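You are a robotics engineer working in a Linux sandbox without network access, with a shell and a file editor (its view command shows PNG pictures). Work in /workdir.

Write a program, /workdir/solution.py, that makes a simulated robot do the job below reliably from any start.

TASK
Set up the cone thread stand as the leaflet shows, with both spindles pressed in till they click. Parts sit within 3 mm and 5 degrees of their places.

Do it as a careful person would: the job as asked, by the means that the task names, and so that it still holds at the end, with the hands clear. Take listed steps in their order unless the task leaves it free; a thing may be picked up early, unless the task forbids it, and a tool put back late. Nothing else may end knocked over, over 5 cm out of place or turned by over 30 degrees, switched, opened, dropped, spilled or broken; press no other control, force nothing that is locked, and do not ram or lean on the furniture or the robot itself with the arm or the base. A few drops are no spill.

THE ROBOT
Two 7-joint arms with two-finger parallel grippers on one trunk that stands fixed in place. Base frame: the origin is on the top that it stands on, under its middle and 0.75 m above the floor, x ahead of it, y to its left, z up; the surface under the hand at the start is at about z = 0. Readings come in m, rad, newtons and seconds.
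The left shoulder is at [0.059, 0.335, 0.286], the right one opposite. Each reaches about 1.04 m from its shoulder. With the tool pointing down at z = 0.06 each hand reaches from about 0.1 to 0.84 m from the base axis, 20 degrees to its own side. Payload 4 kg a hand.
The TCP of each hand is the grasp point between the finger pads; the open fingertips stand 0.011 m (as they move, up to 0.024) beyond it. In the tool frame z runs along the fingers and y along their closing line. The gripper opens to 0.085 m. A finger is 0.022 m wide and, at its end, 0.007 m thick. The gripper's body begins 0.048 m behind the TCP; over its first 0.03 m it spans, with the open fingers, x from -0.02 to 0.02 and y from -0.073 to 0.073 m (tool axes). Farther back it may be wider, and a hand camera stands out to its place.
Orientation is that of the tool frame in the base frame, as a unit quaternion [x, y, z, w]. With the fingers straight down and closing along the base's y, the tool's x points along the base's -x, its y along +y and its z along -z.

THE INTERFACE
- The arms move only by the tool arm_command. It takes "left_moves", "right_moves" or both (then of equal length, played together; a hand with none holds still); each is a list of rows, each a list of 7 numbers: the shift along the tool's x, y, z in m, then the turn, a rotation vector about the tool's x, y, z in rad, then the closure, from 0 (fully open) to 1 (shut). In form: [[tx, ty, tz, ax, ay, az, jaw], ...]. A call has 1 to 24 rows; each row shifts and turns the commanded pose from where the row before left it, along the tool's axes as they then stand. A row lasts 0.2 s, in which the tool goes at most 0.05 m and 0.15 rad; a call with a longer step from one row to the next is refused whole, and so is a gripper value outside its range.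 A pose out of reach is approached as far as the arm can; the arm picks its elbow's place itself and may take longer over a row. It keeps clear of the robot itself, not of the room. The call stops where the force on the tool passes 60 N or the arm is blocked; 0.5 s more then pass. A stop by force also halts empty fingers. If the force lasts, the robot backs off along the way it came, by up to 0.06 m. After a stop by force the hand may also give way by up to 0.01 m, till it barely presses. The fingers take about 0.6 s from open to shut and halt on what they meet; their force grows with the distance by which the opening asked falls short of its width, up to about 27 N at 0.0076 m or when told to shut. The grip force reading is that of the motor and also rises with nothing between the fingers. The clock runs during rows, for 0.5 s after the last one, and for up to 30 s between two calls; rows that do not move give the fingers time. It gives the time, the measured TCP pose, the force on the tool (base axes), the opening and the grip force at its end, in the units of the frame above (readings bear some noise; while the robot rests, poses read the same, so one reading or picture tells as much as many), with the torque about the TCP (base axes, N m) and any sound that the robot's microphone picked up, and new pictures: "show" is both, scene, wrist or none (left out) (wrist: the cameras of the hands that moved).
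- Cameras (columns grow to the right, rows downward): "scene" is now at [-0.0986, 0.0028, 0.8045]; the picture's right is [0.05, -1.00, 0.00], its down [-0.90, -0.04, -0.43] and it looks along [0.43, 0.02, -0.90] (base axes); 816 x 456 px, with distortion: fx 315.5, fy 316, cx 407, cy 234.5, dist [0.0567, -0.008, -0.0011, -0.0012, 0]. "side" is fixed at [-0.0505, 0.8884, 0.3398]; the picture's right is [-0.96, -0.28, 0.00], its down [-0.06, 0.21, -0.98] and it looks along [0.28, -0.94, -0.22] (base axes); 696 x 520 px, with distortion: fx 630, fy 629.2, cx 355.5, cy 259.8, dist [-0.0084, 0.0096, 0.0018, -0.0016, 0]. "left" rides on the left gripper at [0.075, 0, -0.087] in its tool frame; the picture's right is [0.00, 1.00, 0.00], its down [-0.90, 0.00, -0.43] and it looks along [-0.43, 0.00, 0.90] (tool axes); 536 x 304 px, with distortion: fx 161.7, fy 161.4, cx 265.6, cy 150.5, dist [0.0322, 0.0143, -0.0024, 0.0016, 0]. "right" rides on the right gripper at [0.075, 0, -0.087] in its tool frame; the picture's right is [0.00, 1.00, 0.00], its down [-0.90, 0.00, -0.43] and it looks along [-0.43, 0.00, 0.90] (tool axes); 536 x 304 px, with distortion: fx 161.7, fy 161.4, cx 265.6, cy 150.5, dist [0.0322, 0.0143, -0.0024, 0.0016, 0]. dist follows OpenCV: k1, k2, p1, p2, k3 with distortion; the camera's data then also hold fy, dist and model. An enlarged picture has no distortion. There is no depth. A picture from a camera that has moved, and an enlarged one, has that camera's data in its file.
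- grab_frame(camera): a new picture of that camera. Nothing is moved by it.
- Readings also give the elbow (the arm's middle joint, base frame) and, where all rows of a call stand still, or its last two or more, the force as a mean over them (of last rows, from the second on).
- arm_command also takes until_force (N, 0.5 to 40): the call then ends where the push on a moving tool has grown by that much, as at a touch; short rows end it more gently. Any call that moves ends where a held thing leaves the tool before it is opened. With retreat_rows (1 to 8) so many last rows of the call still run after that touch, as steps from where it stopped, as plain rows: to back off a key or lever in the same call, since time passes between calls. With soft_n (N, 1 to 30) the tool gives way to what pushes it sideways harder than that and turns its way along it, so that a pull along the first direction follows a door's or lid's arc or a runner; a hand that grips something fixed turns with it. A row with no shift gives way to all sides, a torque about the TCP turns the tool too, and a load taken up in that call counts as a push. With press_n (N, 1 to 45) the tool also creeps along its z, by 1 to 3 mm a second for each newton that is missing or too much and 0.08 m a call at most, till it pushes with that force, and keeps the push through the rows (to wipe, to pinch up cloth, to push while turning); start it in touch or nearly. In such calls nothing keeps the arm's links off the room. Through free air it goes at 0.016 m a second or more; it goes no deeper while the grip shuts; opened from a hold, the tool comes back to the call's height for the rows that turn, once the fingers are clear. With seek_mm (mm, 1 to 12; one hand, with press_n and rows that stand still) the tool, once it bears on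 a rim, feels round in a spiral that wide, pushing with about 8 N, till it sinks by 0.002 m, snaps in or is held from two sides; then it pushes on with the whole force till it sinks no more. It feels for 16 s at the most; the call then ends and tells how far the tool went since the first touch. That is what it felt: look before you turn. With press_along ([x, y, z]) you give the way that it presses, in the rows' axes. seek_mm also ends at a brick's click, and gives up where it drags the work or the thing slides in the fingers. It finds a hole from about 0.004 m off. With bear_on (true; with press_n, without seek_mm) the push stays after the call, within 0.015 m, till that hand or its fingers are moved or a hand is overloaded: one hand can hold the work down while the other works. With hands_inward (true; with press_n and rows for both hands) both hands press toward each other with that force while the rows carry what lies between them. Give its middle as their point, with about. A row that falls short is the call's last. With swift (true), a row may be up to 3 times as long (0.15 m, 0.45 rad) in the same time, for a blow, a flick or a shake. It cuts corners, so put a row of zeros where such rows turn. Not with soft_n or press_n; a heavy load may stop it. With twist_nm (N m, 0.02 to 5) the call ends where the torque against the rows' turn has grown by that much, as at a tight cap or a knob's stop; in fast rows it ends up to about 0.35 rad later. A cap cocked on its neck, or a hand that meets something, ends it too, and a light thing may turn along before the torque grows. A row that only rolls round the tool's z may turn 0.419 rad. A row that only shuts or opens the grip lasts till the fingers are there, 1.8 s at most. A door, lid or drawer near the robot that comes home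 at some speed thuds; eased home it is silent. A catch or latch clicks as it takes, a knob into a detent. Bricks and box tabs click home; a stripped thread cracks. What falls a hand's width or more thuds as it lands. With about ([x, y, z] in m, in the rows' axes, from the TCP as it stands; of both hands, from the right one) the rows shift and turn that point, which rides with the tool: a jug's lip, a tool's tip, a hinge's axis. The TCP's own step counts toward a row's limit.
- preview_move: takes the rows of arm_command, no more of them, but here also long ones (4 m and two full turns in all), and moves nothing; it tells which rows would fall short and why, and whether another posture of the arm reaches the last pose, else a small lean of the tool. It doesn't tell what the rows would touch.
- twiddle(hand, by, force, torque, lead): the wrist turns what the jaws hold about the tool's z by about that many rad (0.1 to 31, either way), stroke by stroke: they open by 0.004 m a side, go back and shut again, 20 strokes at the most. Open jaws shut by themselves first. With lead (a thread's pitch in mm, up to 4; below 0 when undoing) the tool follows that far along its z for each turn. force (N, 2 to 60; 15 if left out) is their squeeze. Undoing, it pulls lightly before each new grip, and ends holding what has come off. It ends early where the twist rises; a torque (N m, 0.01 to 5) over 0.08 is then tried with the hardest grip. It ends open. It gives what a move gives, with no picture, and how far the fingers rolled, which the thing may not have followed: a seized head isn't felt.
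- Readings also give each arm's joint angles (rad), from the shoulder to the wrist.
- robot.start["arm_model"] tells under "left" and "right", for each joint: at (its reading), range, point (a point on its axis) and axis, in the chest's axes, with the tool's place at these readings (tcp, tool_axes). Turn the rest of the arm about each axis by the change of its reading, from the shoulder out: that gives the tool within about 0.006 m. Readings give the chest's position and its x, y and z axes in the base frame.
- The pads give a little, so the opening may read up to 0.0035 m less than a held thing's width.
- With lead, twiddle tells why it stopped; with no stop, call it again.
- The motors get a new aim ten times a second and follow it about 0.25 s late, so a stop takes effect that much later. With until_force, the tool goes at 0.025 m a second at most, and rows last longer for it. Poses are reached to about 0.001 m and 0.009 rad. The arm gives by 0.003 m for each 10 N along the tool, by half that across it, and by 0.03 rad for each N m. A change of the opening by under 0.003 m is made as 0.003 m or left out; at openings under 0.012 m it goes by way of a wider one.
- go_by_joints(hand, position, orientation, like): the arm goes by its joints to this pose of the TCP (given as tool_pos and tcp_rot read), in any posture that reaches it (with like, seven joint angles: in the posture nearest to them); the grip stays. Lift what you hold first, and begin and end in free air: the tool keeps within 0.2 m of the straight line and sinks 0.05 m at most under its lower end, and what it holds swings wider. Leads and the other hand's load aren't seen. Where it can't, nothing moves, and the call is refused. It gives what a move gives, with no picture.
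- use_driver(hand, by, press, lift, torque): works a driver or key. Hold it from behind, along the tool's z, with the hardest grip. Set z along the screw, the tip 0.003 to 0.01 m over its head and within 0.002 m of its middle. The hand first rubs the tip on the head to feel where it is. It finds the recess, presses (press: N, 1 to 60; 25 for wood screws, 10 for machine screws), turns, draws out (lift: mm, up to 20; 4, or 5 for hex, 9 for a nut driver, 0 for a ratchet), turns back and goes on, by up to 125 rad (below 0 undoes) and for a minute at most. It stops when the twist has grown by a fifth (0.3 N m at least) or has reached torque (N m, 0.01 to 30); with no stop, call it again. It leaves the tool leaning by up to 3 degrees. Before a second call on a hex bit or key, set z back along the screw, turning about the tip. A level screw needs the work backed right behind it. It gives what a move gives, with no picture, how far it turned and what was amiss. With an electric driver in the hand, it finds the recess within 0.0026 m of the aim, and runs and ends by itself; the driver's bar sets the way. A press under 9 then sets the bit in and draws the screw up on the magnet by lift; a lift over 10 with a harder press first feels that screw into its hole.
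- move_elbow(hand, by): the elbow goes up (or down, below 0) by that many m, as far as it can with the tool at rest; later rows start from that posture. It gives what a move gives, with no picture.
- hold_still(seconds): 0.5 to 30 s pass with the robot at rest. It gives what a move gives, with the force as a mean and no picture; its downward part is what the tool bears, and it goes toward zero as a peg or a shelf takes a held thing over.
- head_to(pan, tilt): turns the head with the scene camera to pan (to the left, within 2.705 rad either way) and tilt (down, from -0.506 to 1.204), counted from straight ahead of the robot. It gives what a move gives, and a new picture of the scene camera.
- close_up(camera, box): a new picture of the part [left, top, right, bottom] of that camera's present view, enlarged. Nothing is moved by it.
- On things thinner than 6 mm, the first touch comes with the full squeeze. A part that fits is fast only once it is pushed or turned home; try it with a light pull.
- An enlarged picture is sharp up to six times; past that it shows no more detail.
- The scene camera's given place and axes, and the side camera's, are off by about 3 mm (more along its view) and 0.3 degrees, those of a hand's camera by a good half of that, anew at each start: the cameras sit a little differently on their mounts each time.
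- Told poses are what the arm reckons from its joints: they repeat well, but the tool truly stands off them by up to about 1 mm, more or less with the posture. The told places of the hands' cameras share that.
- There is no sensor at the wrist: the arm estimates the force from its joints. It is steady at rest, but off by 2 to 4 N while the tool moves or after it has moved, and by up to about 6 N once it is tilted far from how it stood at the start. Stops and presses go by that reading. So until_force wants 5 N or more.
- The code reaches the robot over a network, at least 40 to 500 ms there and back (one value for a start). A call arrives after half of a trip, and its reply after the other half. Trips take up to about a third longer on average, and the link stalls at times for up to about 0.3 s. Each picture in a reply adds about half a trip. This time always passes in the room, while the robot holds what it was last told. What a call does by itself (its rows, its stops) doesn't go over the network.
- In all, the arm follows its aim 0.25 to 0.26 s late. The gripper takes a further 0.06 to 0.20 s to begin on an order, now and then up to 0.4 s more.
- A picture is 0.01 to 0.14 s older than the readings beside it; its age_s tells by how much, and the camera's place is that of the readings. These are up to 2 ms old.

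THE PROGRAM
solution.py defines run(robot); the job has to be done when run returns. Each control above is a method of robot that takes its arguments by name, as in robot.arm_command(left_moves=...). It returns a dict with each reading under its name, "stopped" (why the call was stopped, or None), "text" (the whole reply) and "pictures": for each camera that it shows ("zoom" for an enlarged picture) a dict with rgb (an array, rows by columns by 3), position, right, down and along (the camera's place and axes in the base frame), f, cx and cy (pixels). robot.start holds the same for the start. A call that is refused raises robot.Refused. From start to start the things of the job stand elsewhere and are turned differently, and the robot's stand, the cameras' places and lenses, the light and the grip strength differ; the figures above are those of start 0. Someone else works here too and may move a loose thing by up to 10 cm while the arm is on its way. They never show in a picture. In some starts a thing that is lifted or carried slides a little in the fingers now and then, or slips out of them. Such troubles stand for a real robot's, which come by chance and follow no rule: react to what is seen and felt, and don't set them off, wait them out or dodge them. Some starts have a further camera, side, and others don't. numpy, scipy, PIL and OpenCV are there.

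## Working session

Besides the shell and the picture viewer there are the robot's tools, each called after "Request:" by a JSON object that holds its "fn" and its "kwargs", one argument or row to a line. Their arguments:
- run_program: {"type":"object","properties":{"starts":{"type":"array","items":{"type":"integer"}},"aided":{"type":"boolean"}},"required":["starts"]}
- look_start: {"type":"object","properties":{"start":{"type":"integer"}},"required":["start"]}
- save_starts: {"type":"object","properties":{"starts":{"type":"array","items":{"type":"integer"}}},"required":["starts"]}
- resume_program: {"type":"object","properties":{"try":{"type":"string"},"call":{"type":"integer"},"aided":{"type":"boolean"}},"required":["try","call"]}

Start 0 reads:
t: 0.0
left_tool_pos: [0.431, 0.1607, 0.3064]
left_tcp_rot: [0.0, 1.0, 0.0, 0.001]
left_wrist_force: [0.0, 0.0, 0.0]
left_torque: [0.0, 0.0, 0.0]
left_grip_width: 0.0852
left_gripper_force: 0.1
left_joint angles: [-0.119, 0.333, -0.749, 1.555, 0.23, 1.342, 2.487]
left_elbow: [0.1921, 0.353, 0.685]
right_tool_pos: [0.4419, -0.1287, 0.2806]
right_tcp_rot: [0.0, 1.0, 0.0, 0.001]
right_wrist_force: [0.0, 0.0, 0.0]
right_torque: [0.0, 0.0, 0.0]
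right_grip_width: 0.0852
right_gripper_force: 0.1
right_joint angles: [0.033, 0.391, -0.649, 1.545, 0.243, 1.286, 2.428]
right_elbow: [0.217, -0.332, 0.6759]
chest position: [0.0001, -0.0001, 0.2859]
chest axes: [[1.0, 0.0, 0.0], [0.0, 1.0, 0.0], [0.0, 0.0, 1.0]]
head pan, tilt: [0.045, 1.124]
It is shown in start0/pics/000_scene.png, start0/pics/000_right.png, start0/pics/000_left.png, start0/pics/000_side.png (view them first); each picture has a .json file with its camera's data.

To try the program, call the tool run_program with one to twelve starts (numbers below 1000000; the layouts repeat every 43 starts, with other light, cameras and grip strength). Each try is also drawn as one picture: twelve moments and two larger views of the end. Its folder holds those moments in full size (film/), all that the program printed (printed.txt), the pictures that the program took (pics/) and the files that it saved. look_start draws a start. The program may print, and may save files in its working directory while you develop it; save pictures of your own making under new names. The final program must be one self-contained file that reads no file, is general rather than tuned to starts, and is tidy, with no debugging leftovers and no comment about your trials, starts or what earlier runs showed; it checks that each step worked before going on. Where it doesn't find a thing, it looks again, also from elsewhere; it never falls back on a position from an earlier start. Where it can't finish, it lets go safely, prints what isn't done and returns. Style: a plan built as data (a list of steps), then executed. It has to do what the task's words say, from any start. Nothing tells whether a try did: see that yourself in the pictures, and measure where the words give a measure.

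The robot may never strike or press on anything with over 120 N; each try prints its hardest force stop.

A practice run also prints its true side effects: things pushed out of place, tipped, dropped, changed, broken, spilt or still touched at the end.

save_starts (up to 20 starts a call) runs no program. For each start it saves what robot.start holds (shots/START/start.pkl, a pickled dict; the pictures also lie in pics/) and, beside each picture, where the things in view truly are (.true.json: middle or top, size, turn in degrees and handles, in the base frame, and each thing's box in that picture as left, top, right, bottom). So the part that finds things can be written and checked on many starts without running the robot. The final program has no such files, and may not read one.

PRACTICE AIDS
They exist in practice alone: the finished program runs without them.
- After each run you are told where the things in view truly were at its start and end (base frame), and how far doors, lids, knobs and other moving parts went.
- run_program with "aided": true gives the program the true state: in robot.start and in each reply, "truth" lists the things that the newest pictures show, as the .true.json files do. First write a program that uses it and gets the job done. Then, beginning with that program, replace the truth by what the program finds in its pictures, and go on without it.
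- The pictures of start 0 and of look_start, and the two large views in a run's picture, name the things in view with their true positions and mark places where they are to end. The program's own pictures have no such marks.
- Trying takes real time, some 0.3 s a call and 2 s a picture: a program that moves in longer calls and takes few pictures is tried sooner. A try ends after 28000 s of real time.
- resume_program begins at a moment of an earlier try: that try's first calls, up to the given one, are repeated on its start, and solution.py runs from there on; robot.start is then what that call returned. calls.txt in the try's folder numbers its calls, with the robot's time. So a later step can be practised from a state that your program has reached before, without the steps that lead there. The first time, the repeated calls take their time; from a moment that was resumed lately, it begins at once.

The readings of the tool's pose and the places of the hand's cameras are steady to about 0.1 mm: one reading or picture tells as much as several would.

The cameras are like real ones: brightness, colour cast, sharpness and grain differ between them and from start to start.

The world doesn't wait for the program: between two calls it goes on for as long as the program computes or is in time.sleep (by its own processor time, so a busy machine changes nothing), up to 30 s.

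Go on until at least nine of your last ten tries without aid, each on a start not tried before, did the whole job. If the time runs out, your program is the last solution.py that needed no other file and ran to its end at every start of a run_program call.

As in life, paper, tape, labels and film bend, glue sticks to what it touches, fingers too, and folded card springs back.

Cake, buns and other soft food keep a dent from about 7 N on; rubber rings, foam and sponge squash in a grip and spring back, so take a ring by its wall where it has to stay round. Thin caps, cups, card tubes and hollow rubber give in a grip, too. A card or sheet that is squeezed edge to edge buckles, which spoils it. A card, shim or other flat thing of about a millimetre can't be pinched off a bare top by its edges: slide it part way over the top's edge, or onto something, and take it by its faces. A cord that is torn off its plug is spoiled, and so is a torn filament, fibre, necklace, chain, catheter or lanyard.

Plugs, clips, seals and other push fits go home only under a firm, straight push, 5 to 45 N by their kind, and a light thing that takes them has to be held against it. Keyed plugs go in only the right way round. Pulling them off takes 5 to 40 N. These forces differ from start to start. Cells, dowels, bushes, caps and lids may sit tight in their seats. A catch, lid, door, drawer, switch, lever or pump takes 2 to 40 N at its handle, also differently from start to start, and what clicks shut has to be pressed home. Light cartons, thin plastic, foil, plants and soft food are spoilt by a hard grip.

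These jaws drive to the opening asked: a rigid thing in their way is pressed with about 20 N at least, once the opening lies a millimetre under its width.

```bash
cd /workdir; ls -laR . | head -50; cat start0/pics/*.json
```

```text
.:
total 16
drwxr-xr-x  4 agent agent 4096 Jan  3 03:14 .
drwxr-xr-x 22 root  root  4096 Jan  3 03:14 ..
drwxr-xr-x  2 agent agent 4096 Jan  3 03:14 pics
drwxr-xr-x  3 agent agent 4096 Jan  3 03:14 start0

./pics:
total 8
drwxr-xr-x 2 agent agent 4096 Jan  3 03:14 .
drwxr-xr-x 4 agent agent 4096 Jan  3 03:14 ..

./start0:
total 12
drwxr-xr-x 3 agent agent 4096 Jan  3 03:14 .
drwxr-xr-x 4 agent agent 4096 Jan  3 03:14 ..
drwxr-xr-x 2 agent agent 4096 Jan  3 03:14 pics

./start0/pics:
total 1576
drwxr-xr-x 2 agent agent   4096 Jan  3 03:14 .
drwxr-xr-x 3 agent agent   4096 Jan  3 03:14 ..
-rw-r--r-- 1 agent agent    275 Jan  1  1970 000_left.json
-rw-r--r-- 1 agent agent 247730 Jan  1  1970 000_left.png
-rw-r--r-- 1 agent agent    275 Jan  1  1970 000_right.json
-rw-r--r-- 1 agent agent 217758 Jan  1  1970 000_right.png
-rw-r--r-- 1 agent agent    278 Jan  1  1970 000_scene.json
-rw-r--r-- 1 agent agent 522185 Jan  1  1970 000_scene.png
-rw-r--r-- 1 agent agent    278 Jan  1  1970 000_side.json
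-rw-r--r-- 1 agent agent 592521 Jan  1  1970 000_side.png
{"position": [0.3556, 0.1606, 0.3936], "right": [0.0009, 1.0, -0.0004], "down": [0.9015, -0.0007, 0.4327], "along": [0.4327, -0.0008, -0.9015], "f": 161.7, "cx": 265.6, "cy": 150.5, "fy": 161.4, "dist": [0.0322, 0.0143, -0.0024, 0.0016, 0], "model": "radial", "age_s": 0.131}{"position": [0.3664, -0.1287, 0.3679], "right": [0.0008, 1.0, 0.0004], "down": [0.9015, -0.0009, 0.4327], "along": [0.4327, -0.0001, -0.9015], "f": 161.7, "cx": 265.6, "cy": 150.5, "fy": 161.4, "dist": [0.0322, 0.0143, -0.0024, 0.0016, 0], "model": "radial", "age_s": 0.127}{"position": [-0.0986, 0.0028, 0.8045], "right": [0.0461, -0.9989, 0.0], "down": [-0.9006, -0.0415, -0.4327], "along": [0.4322, 0.0199, -0.9015], "f": 315.5, "cx": 407.0, "cy": 234.5, "fy": 316.0, "dist": [0.0567, -0.008, -0.0011, -0.0012, 0], "model": "radial", "age_s": 0.138}{"position": [-0.0505, 0.8884, 0.3398], "right": [-0.9592, -0.2827, 0.0], "down": [-0.0611, 0.2073, -0.9764], "along": [0.276, -0.9365, -0.2161], "f": 630.0, "cx": 355.5, "cy": 259.8, "fy": 629.2, "dist": [-0.0084, 0.0096, 0.0018, -0.0016, 0], "model": "radial", "age_s": 0.106}
```

View /workdir/start0/pics/000_scene.png

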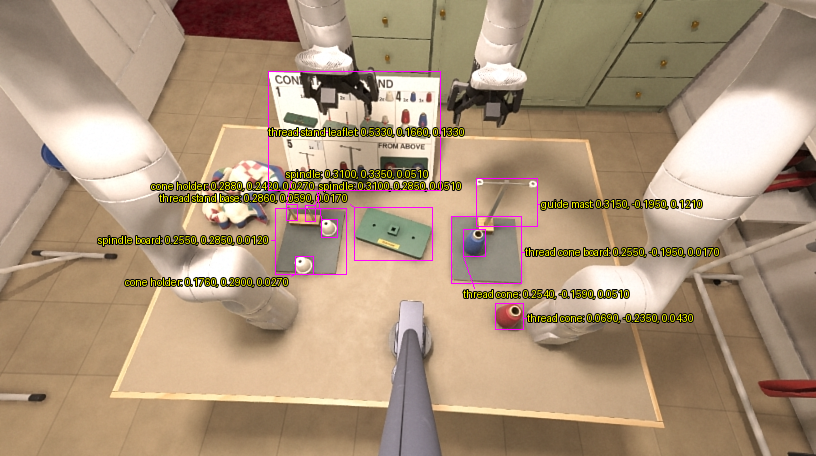

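View /workdir/start0/pics/000_right.png

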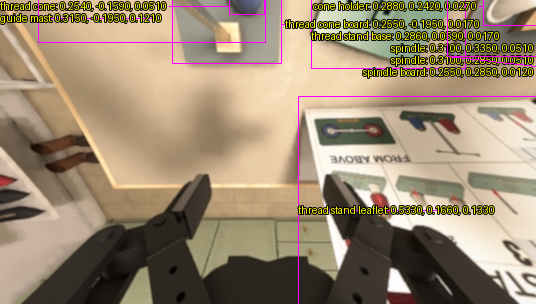

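View /workdir/start0/pics/000_left.png

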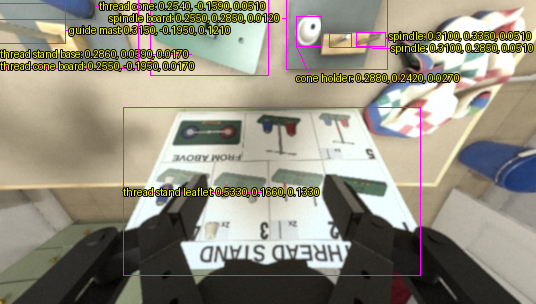

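View /workdir/start0/pics/000_side.png

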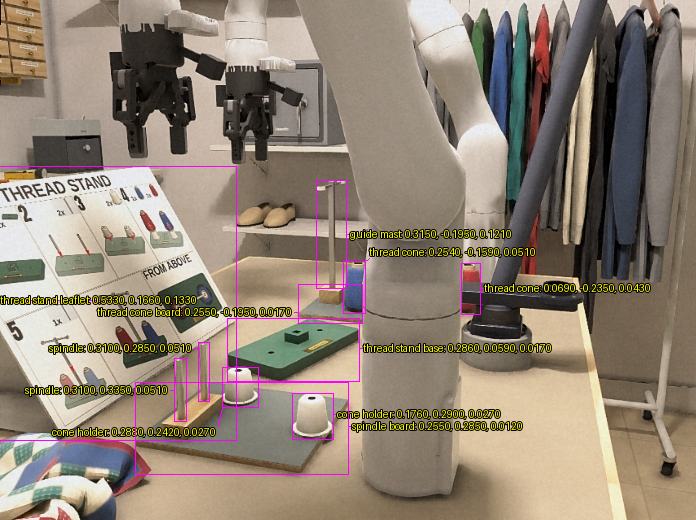

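Request:
{"fn": "save_starts", "kwargs": {
  "starts": [0,1,2,3,4,5,6,7,8,9,10,11,12,13,14,15,16,17,18,19]
}}

```text
shots/0: start.pkl, pics/000_scene.true.json, pics/000_right.true.json, pics/000_left.true.json, pics/000_side.true.json
shots/1: start.pkl, pics/000_scene.true.json, pics/000_right.true.json, pics/000_left.true.json, pics/000_side.true.json
shots/2: start.pkl, pics/000_scene.true.json, pics/000_right.true.json, pics/000_left.true.json, pics/000_side.true.json
shots/3: start.pkl, pics/000_scene.true.json, pics/000_right.true.json, pics/000_left.true.json, pics/000_side.true.json
shots/4: start.pkl, pics/000_scene.true.json, pics/000_right.true.json, pics/000_left.true.json, pics/000_side.true.json
shots/5: start.pkl, pics/000_scene.true.json, pics/000_right.true.json, pics/000_left.true.json, pics/000_side.true.json
shots/6: start.pkl, pics/000_scene.true.json, pics/000_right.true.json, pics/000_left.true.json, pics/000_side.true.json
shots/7: start.pkl, pics/000_scene.true.json, pics/000_right.true.json, pics/000_left.true.json, pics/000_side.true.json
shots/8: start.pkl, pics/000_scene.true.json, pics/000_right.true.json, pics/000_left.true.json, pics/000_side.true.json
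shots/9: start.pkl, pics/000_scene.true.json, pics/000_right.true.json, pics/000_left.true.json, pics/000_side.true.json
shots/10: start.pkl, pics/000_scene.true.json, pics/000_right.true.json, pics/000_left.true.json, pics/000_side.true.json
shots/11: start.pkl, pics/000_scene.true.json, pics/000_right.true.json, pics/000_left.true.json, pics/000_side.true.json
shots/12: start.pkl, pics/000_scene.true.json, pics/000_right.true.json, pics/000_left.true.json, pics/000_side.true.json
shots/13: start.pkl, pics/000_scene.true.json, pics/000_right.true.json, pics/000_left.true.json, pics/000_side.true.json
shots/14: start.pkl, pics/000_scene.true.json, pics/000_right.true.json, pics/000_left.true.json, pics/000_side.true.json
shots/15: start.pkl, pics/000_scene.true.json, pics/000_right.true.json, pics/000_left.true.json, pics/000_side.true.json
shots/16: start.pkl, pics/000_scene.true.json, pics/000_right.true.json, pics/000_left.true.json, pics/000_side.true.json
shots/17: start.pkl, pics/000_scene.true.json, pics/000_right.true.json, pics/000_left.true.json, pics/000_side.true.json
shots/18: start.pkl, pics/000_scene.true.json, pics/000_right.true.json, pics/000_left.true.json, pics/000_side.true.json
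shots/19: start.pkl, pics/000_scene.true.json, pics/000_right.true.json, pics/000_left.true.json, pics/000_side.true.json
```

```bash
cd /workdir; ls -R shots | head -40; cat shots/0/pics/*scene.true.json; nproc; free -g; python3 -c "import cv2, scipy, numpy, sys; print(cv2.__version__, scipy.__version__, numpy.__version__, sys.version)"; pip list 2>/dev/null
```

```text
shots:
0
1
10
11
12
13
14
15
16
17
18
19
2
3
4
5
6
7
8
9

shots/0:
pics
start.pkl

shots/0/pics:
000_left.json
000_left.png
000_left.true.json
000_right.json
000_right.png
000_right.true.json
000_scene.json
000_scene.png
000_scene.true.json
000_side.json
000_side.png
000_side.true.json

{"time_s": 0.0, "things": [{"name": "thread stand base", "centre": [0.286, 0.059, 0.017], "size": [0.196, 0.1, 0.034], "yaw": -107.0, "tilt": 0, "foot_top_z": [0.0, 0.034], "box": [354, 207, 432, 260]}, {"name": "cone holder", "centre": [0.176, 0.29, 0.027], "size": [0.044, 0.042, 0.037], "yaw": 155.0, "tilt": 0, "foot_top_z": [0.008, 0.045], "box": [295, 256, 313, 274]}, {"name": "thread cone", "centre": [0.069, -0.235, 0.043], "size": [0.054, 0.052, 0.085], "yaw": 147.0, "tilt": 0, "foot_top_z": [0.0, 0.085], "box": [495, 303, 523, 329]}, {"name": "cone holder", "centre": [0.288, 0.242, 0.027], "size": [0.044, 0.042, 0.037], "yaw": -79.0, "tilt": 0, "foot_top_z": [0.008, 0.045], "box": [321, 219, 337, 237]}, {"name": "thread cone", "centre": [0.254, -0.159, 0.051], "size": [0.054, 0.052, 0.085], "yaw": -34.0, "tilt": 0, "foot_top_z": [0.008, 0.093], "box": [463, 229, 485, 256]}, {"name": "guide mast", "centre": [0.315, -0.195, 0.121], "size": [0.132, 0.014, 0.225], "yaw": -90.0, "tilt": 0, "foot_top_z": [0.008, 0.233], "box": [476, 178, 537, 226]}, {"name": "spindle", "centre": [0.31, 0.335, 0.051], "size": [0.008, 0.008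, 0.085], "yaw": -90.0, "tilt": 0, "foot_top_z": [0.008, 0.093], "box": [286, 204, 297, 220]}, {"name": "spindle", "centre": [0.31, 0.285, 0.051], "size": [0.008, 0.008, 0.085], "yaw": -90.0, "tilt": 0, "foot_top_z": [0.008, 0.093], "box": [305, 205, 315, 221]}, {"name": "thread stand leaflet", "centre": [0.533, 0.166, 0.133], "size": [0.42, 0.193, 0.265], "yaw": -89.0, "tilt": 0, "foot_top_z": [0.0, 0.265], "box": [268, 71, 440, 190]}, {"name": "thread cone board", "centre": [0.255, -0.195, 0.017], "size": [0.18, 0.19, 0.034], "yaw": -90.0, "tilt": 0, "foot_top_z": [0.0, 0.034], "box": [451, 216, 521, 283]}, {"name": "spindle board", "centre": [0.255, 0.285, 0.012], "size": [0.16, 0.19, 0.024], "yaw": -90.0, "tilt": 0, "foot_top_z": [0.0, 0.024], "box": [275, 208, 346, 274]}]}2
               total        used        free      shared  buff/cache   available
Mem:               3           0           3           0           0           3
Swap:              0           0           0
4.12.0 1.16.1 2.3.5 3.13.15 (main, Aug  5 2026, 12:25:43) [GCC 15.3.0]
```

Request:
{"fn": "save_starts", "kwargs": {
  "starts": [20,21,22,23,24,25,26,27,28,29,30,31,32,33,34,35,36,37,38,39]
}}

```text
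shots/20: start.pkl, pics/000_scene.true.json, pics/000_right.true.json, pics/000_left.true.json, pics/000_side.true.json
shots/21: start.pkl, pics/000_scene.true.json, pics/000_right.true.json, pics/000_left.true.json, pics/000_side.true.json
shots/22: start.pkl, pics/000_scene.true.json, pics/000_right.true.json, pics/000_left.true.json, pics/000_side.true.json
shots/23: start.pkl, pics/000_scene.true.json, pics/000_right.true.json, pics/000_left.true.json, pics/000_side.true.json
shots/24: start.pkl, pics/000_scene.true.json, pics/000_right.true.json, pics/000_left.true.json, pics/000_side.true.json
shots/25: start.pkl, pics/000_scene.true.json, pics/000_right.true.json, pics/000_left.true.json, pics/000_side.true.json
shots/26: start.pkl, pics/000_scene.true.json, pics/000_right.true.json, pics/000_left.true.json, pics/000_side.true.json
shots/27: start.pkl, pics/000_scene.true.json, pics/000_right.true.json, pics/000_left.true.json, pics/000_side.true.json
shots/28: start.pkl, pics/000_scene.true.json, pics/000_right.true.json, pics/000_left.true.json, pics/000_side.true.json
shots/29: start.pkl, pics/000_scene.true.json, pics/000_right.true.json, pics/000_left.true.json, pics/000_side.true.json
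shots/30: start.pkl, pics/000_scene.true.json, pics/000_right.true.json, pics/000_left.true.json, pics/000_side.true.json
shots/31: start.pkl, pics/000_scene.true.json, pics/000_right.true.json, pics/000_left.true.json, pics/000_side.true.json
shots/32: start.pkl, pics/000_scene.true.json, pics/000_right.true.json, pics/000_left.true.json, pics/000_side.true.json
shots/33: start.pkl, pics/000_scene.true.json, pics/000_right.true.json, pics/000_left.true.json, pics/000_side.true.json
shots/34: start.pkl, pics/000_scene.true.json, pics/000_right.true.json, pics/000_left.true.json, pics/000_side.true.json
shots/35: start.pkl, pics/000_scene.true.json, pics/000_right.true.json, pics/000_left.true.json, pics/000_side.true.json
shots/36: start.pkl, pics/000_scene.true.json, pics/000_right.true.json, pics/000_left.true.json, pics/000_side.true.json
shots/37: start.pkl, pics/000_scene.true.json, pics/000_right.true.json, pics/000_left.true.json, pics/000_side.true.json
shots/38: start.pkl, pics/000_scene.true.json, pics/000_right.true.json, pics/000_left.true.json, pics/000_side.true.json
shots/39: start.pkl, pics/000_scene.true.json, pics/000_right.true.json, pics/000_left.true.json, pics/000_side.true.json
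```

Request:
{"fn": "save_starts", "kwargs": {
  "starts": [40,41,42]
}}

```text
shots/40: start.pkl, pics/000_scene.true.json, pics/000_right.true.json, pics/000_left.true.json, pics/000_side.true.json
shots/41: start.pkl, pics/000_scene.true.json, pics/000_right.true.json, pics/000_left.true.json, pics/000_side.true.json
shots/42: start.pkl, pics/000_scene.true.json, pics/000_right.true.json, pics/000_left.true.json, pics/000_side.true.json
```

```bash
cd /workdir; cat > /tmp/a.py <<'E'
import json,glob,pickle
for s in range(43):
    th={}
    try: d=json.load(open(f'shots/{s}/pics/000_scene.true.json'))
    except Exception as e: print(s,e); continue
    print('---',s, 'side' if glob.glob(f'shots/{s}/pics/*side.png') else '')
    for t in d['things']:
        print('   ',t['name'],t['centre'],t['size'],t['yaw'],t['tilt'],t['foot_top_z'])
    if s>5: break
st=pickle.load(open('shots/0/start.pkl','rb'))
for k,v in st.items():
    if k!='pictures': print(k,v)
print({k:(v if k!='rgb' else v.shape) for k,v in st['pictures']['scene'].items()})
E
python3 /tmp/a.py
```

```text
--- 0 side
    thread stand base [0.286, 0.059, 0.017] [0.196, 0.1, 0.034] -107.0 0 [0.0, 0.034]
    cone holder [0.176, 0.29, 0.027] [0.044, 0.042, 0.037] 155.0 0 [0.008, 0.045]
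    thread cone [0.069, -0.235, 0.043] [0.054, 0.052, 0.085] 147.0 0 [0.0, 0.085]
    cone holder [0.288, 0.242, 0.027] [0.044, 0.042, 0.037] -79.0 0 [0.008, 0.045]
    thread cone [0.254, -0.159, 0.051] [0.054, 0.052, 0.085] -34.0 0 [0.008, 0.093]
    guide mast [0.315, -0.195, 0.121] [0.132, 0.014, 0.225] -90.0 0 [0.008, 0.233]
    spindle [0.31, 0.335, 0.051] [0.008, 0.008, 0.085] -90.0 0 [0.008, 0.093]
    spindle [0.31, 0.285, 0.051] [0.008, 0.008, 0.085] -90.0 0 [0.008, 0.093]
    thread stand leaflet [0.533, 0.166, 0.133] [0.42, 0.193, 0.265] -89.0 0 [0.0, 0.265]
    thread cone board [0.255, -0.195, 0.017] [0.18, 0.19, 0.034] -90.0 0 [0.0, 0.034]
    spindle board [0.255, 0.285, 0.012] [0.16, 0.19, 0.024] -90.0 0 [0.0, 0.024]
--- 1 side
    thread stand base [0.313, -0.012, 0.017] [0.196, 0.1, 0.034] -18.0 0 [0.0, 0.034]
    cone holder [0.295, 0.307, 0.027] [0.044, 0.042, 0.037] -86.0 0 [0.008, 0.045]
    thread cone [0.251, -0.332, 0.051] [0.054, 0.052, 0.085] 102.0 0 [0.008, 0.093]
    cone holder [0.217, 0.177, 0.027] [0.044, 0.042, 0.037] -97.0 0 [0.008, 0.045]
    thread cone [0.287, -0.197, 0.051] [0.054, 0.052, 0.085] 25.0 0 [0.008, 0.093]
    guide mast [0.36, -0.247, 0.121] [0.132, 0.014, 0.225] -88.0 0 [0.008, 0.233]
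    spindle [0.36, 0.285, 0.051] [0.008, 0.008, 0.085] -90.0 0 [0.008, 0.093]
    spindle [0.36, 0.235, 0.051] [0.008, 0.008, 0.085] -90.0 0 [0.008, 0.093]
    thread stand leaflet [0.551, -0.081, 0.133] [0.42, 0.193, 0.265] -89.0 0 [0.0, 0.265]
    thread cone board [0.3, -0.248, 0.017] [0.18, 0.19, 0.034] -88.0 0 [0.0, 0.034]
    spindle board [0.305, 0.235, 0.012] [0.16, 0.19, 0.024] -90.0 0 [0.0, 0.024]
--- 2 side
    thread stand base [0.246, 0.015, 0.017] [0.196, 0.1, 0.034] -72.0 0 [0.0, 0.034]
    cone holder [0.373, 0.146, 0.019] [0.044, 0.042, 0.037] -145.0 0 [0.0, 0.037]
    thread cone [0.193, -0.362, 0.043] [0.054, 0.052, 0.085] -68.0 0 [0.0, 0.085]
    cone holder [0.302, 0.302, 0.027] [0.044, 0.042, 0.037] -7.0 0 [0.008, 0.045]
    thread cone [0.318, -0.164, 0.051] [0.054, 0.052, 0.085] 105.0 0 [0.008, 0.093]
    guide mast [0.377, -0.227, 0.121] [0.132, 0.014, 0.225] -84.0 0 [0.008, 0.233]
    spindle [0.362, 0.322, 0.051] [0.008, 0.008, 0.085] -81.0 0 [0.008, 0.093]
    spindle [0.37, 0.273, 0.051] [0.008, 0.008, 0.085] -81.0 0 [0.008, 0.093]
    thread stand leaflet [0.569, 0.097, 0.133] [0.42, 0.193, 0.265] -92.0 0 [0.0, 0.265]
    spindle board [0.315, 0.264, 0.012] [0.16, 0.19, 0.024] -81.0 0 [0.0, 0.024]
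    thread cone board [0.317, -0.233, 0.017] [0.18, 0.19, 0.034] -84.0 0 [0.0, 0.034]Traceback (most recent call last):
  File "/tmp/a.py", line 8, in <module>
    print('   ',t['name'],t['centre'],t['size'],t['yaw'],t['tilt'],t['foot_top_z'])
                                      ~^^^^^^^^
KeyError: 'size'
```

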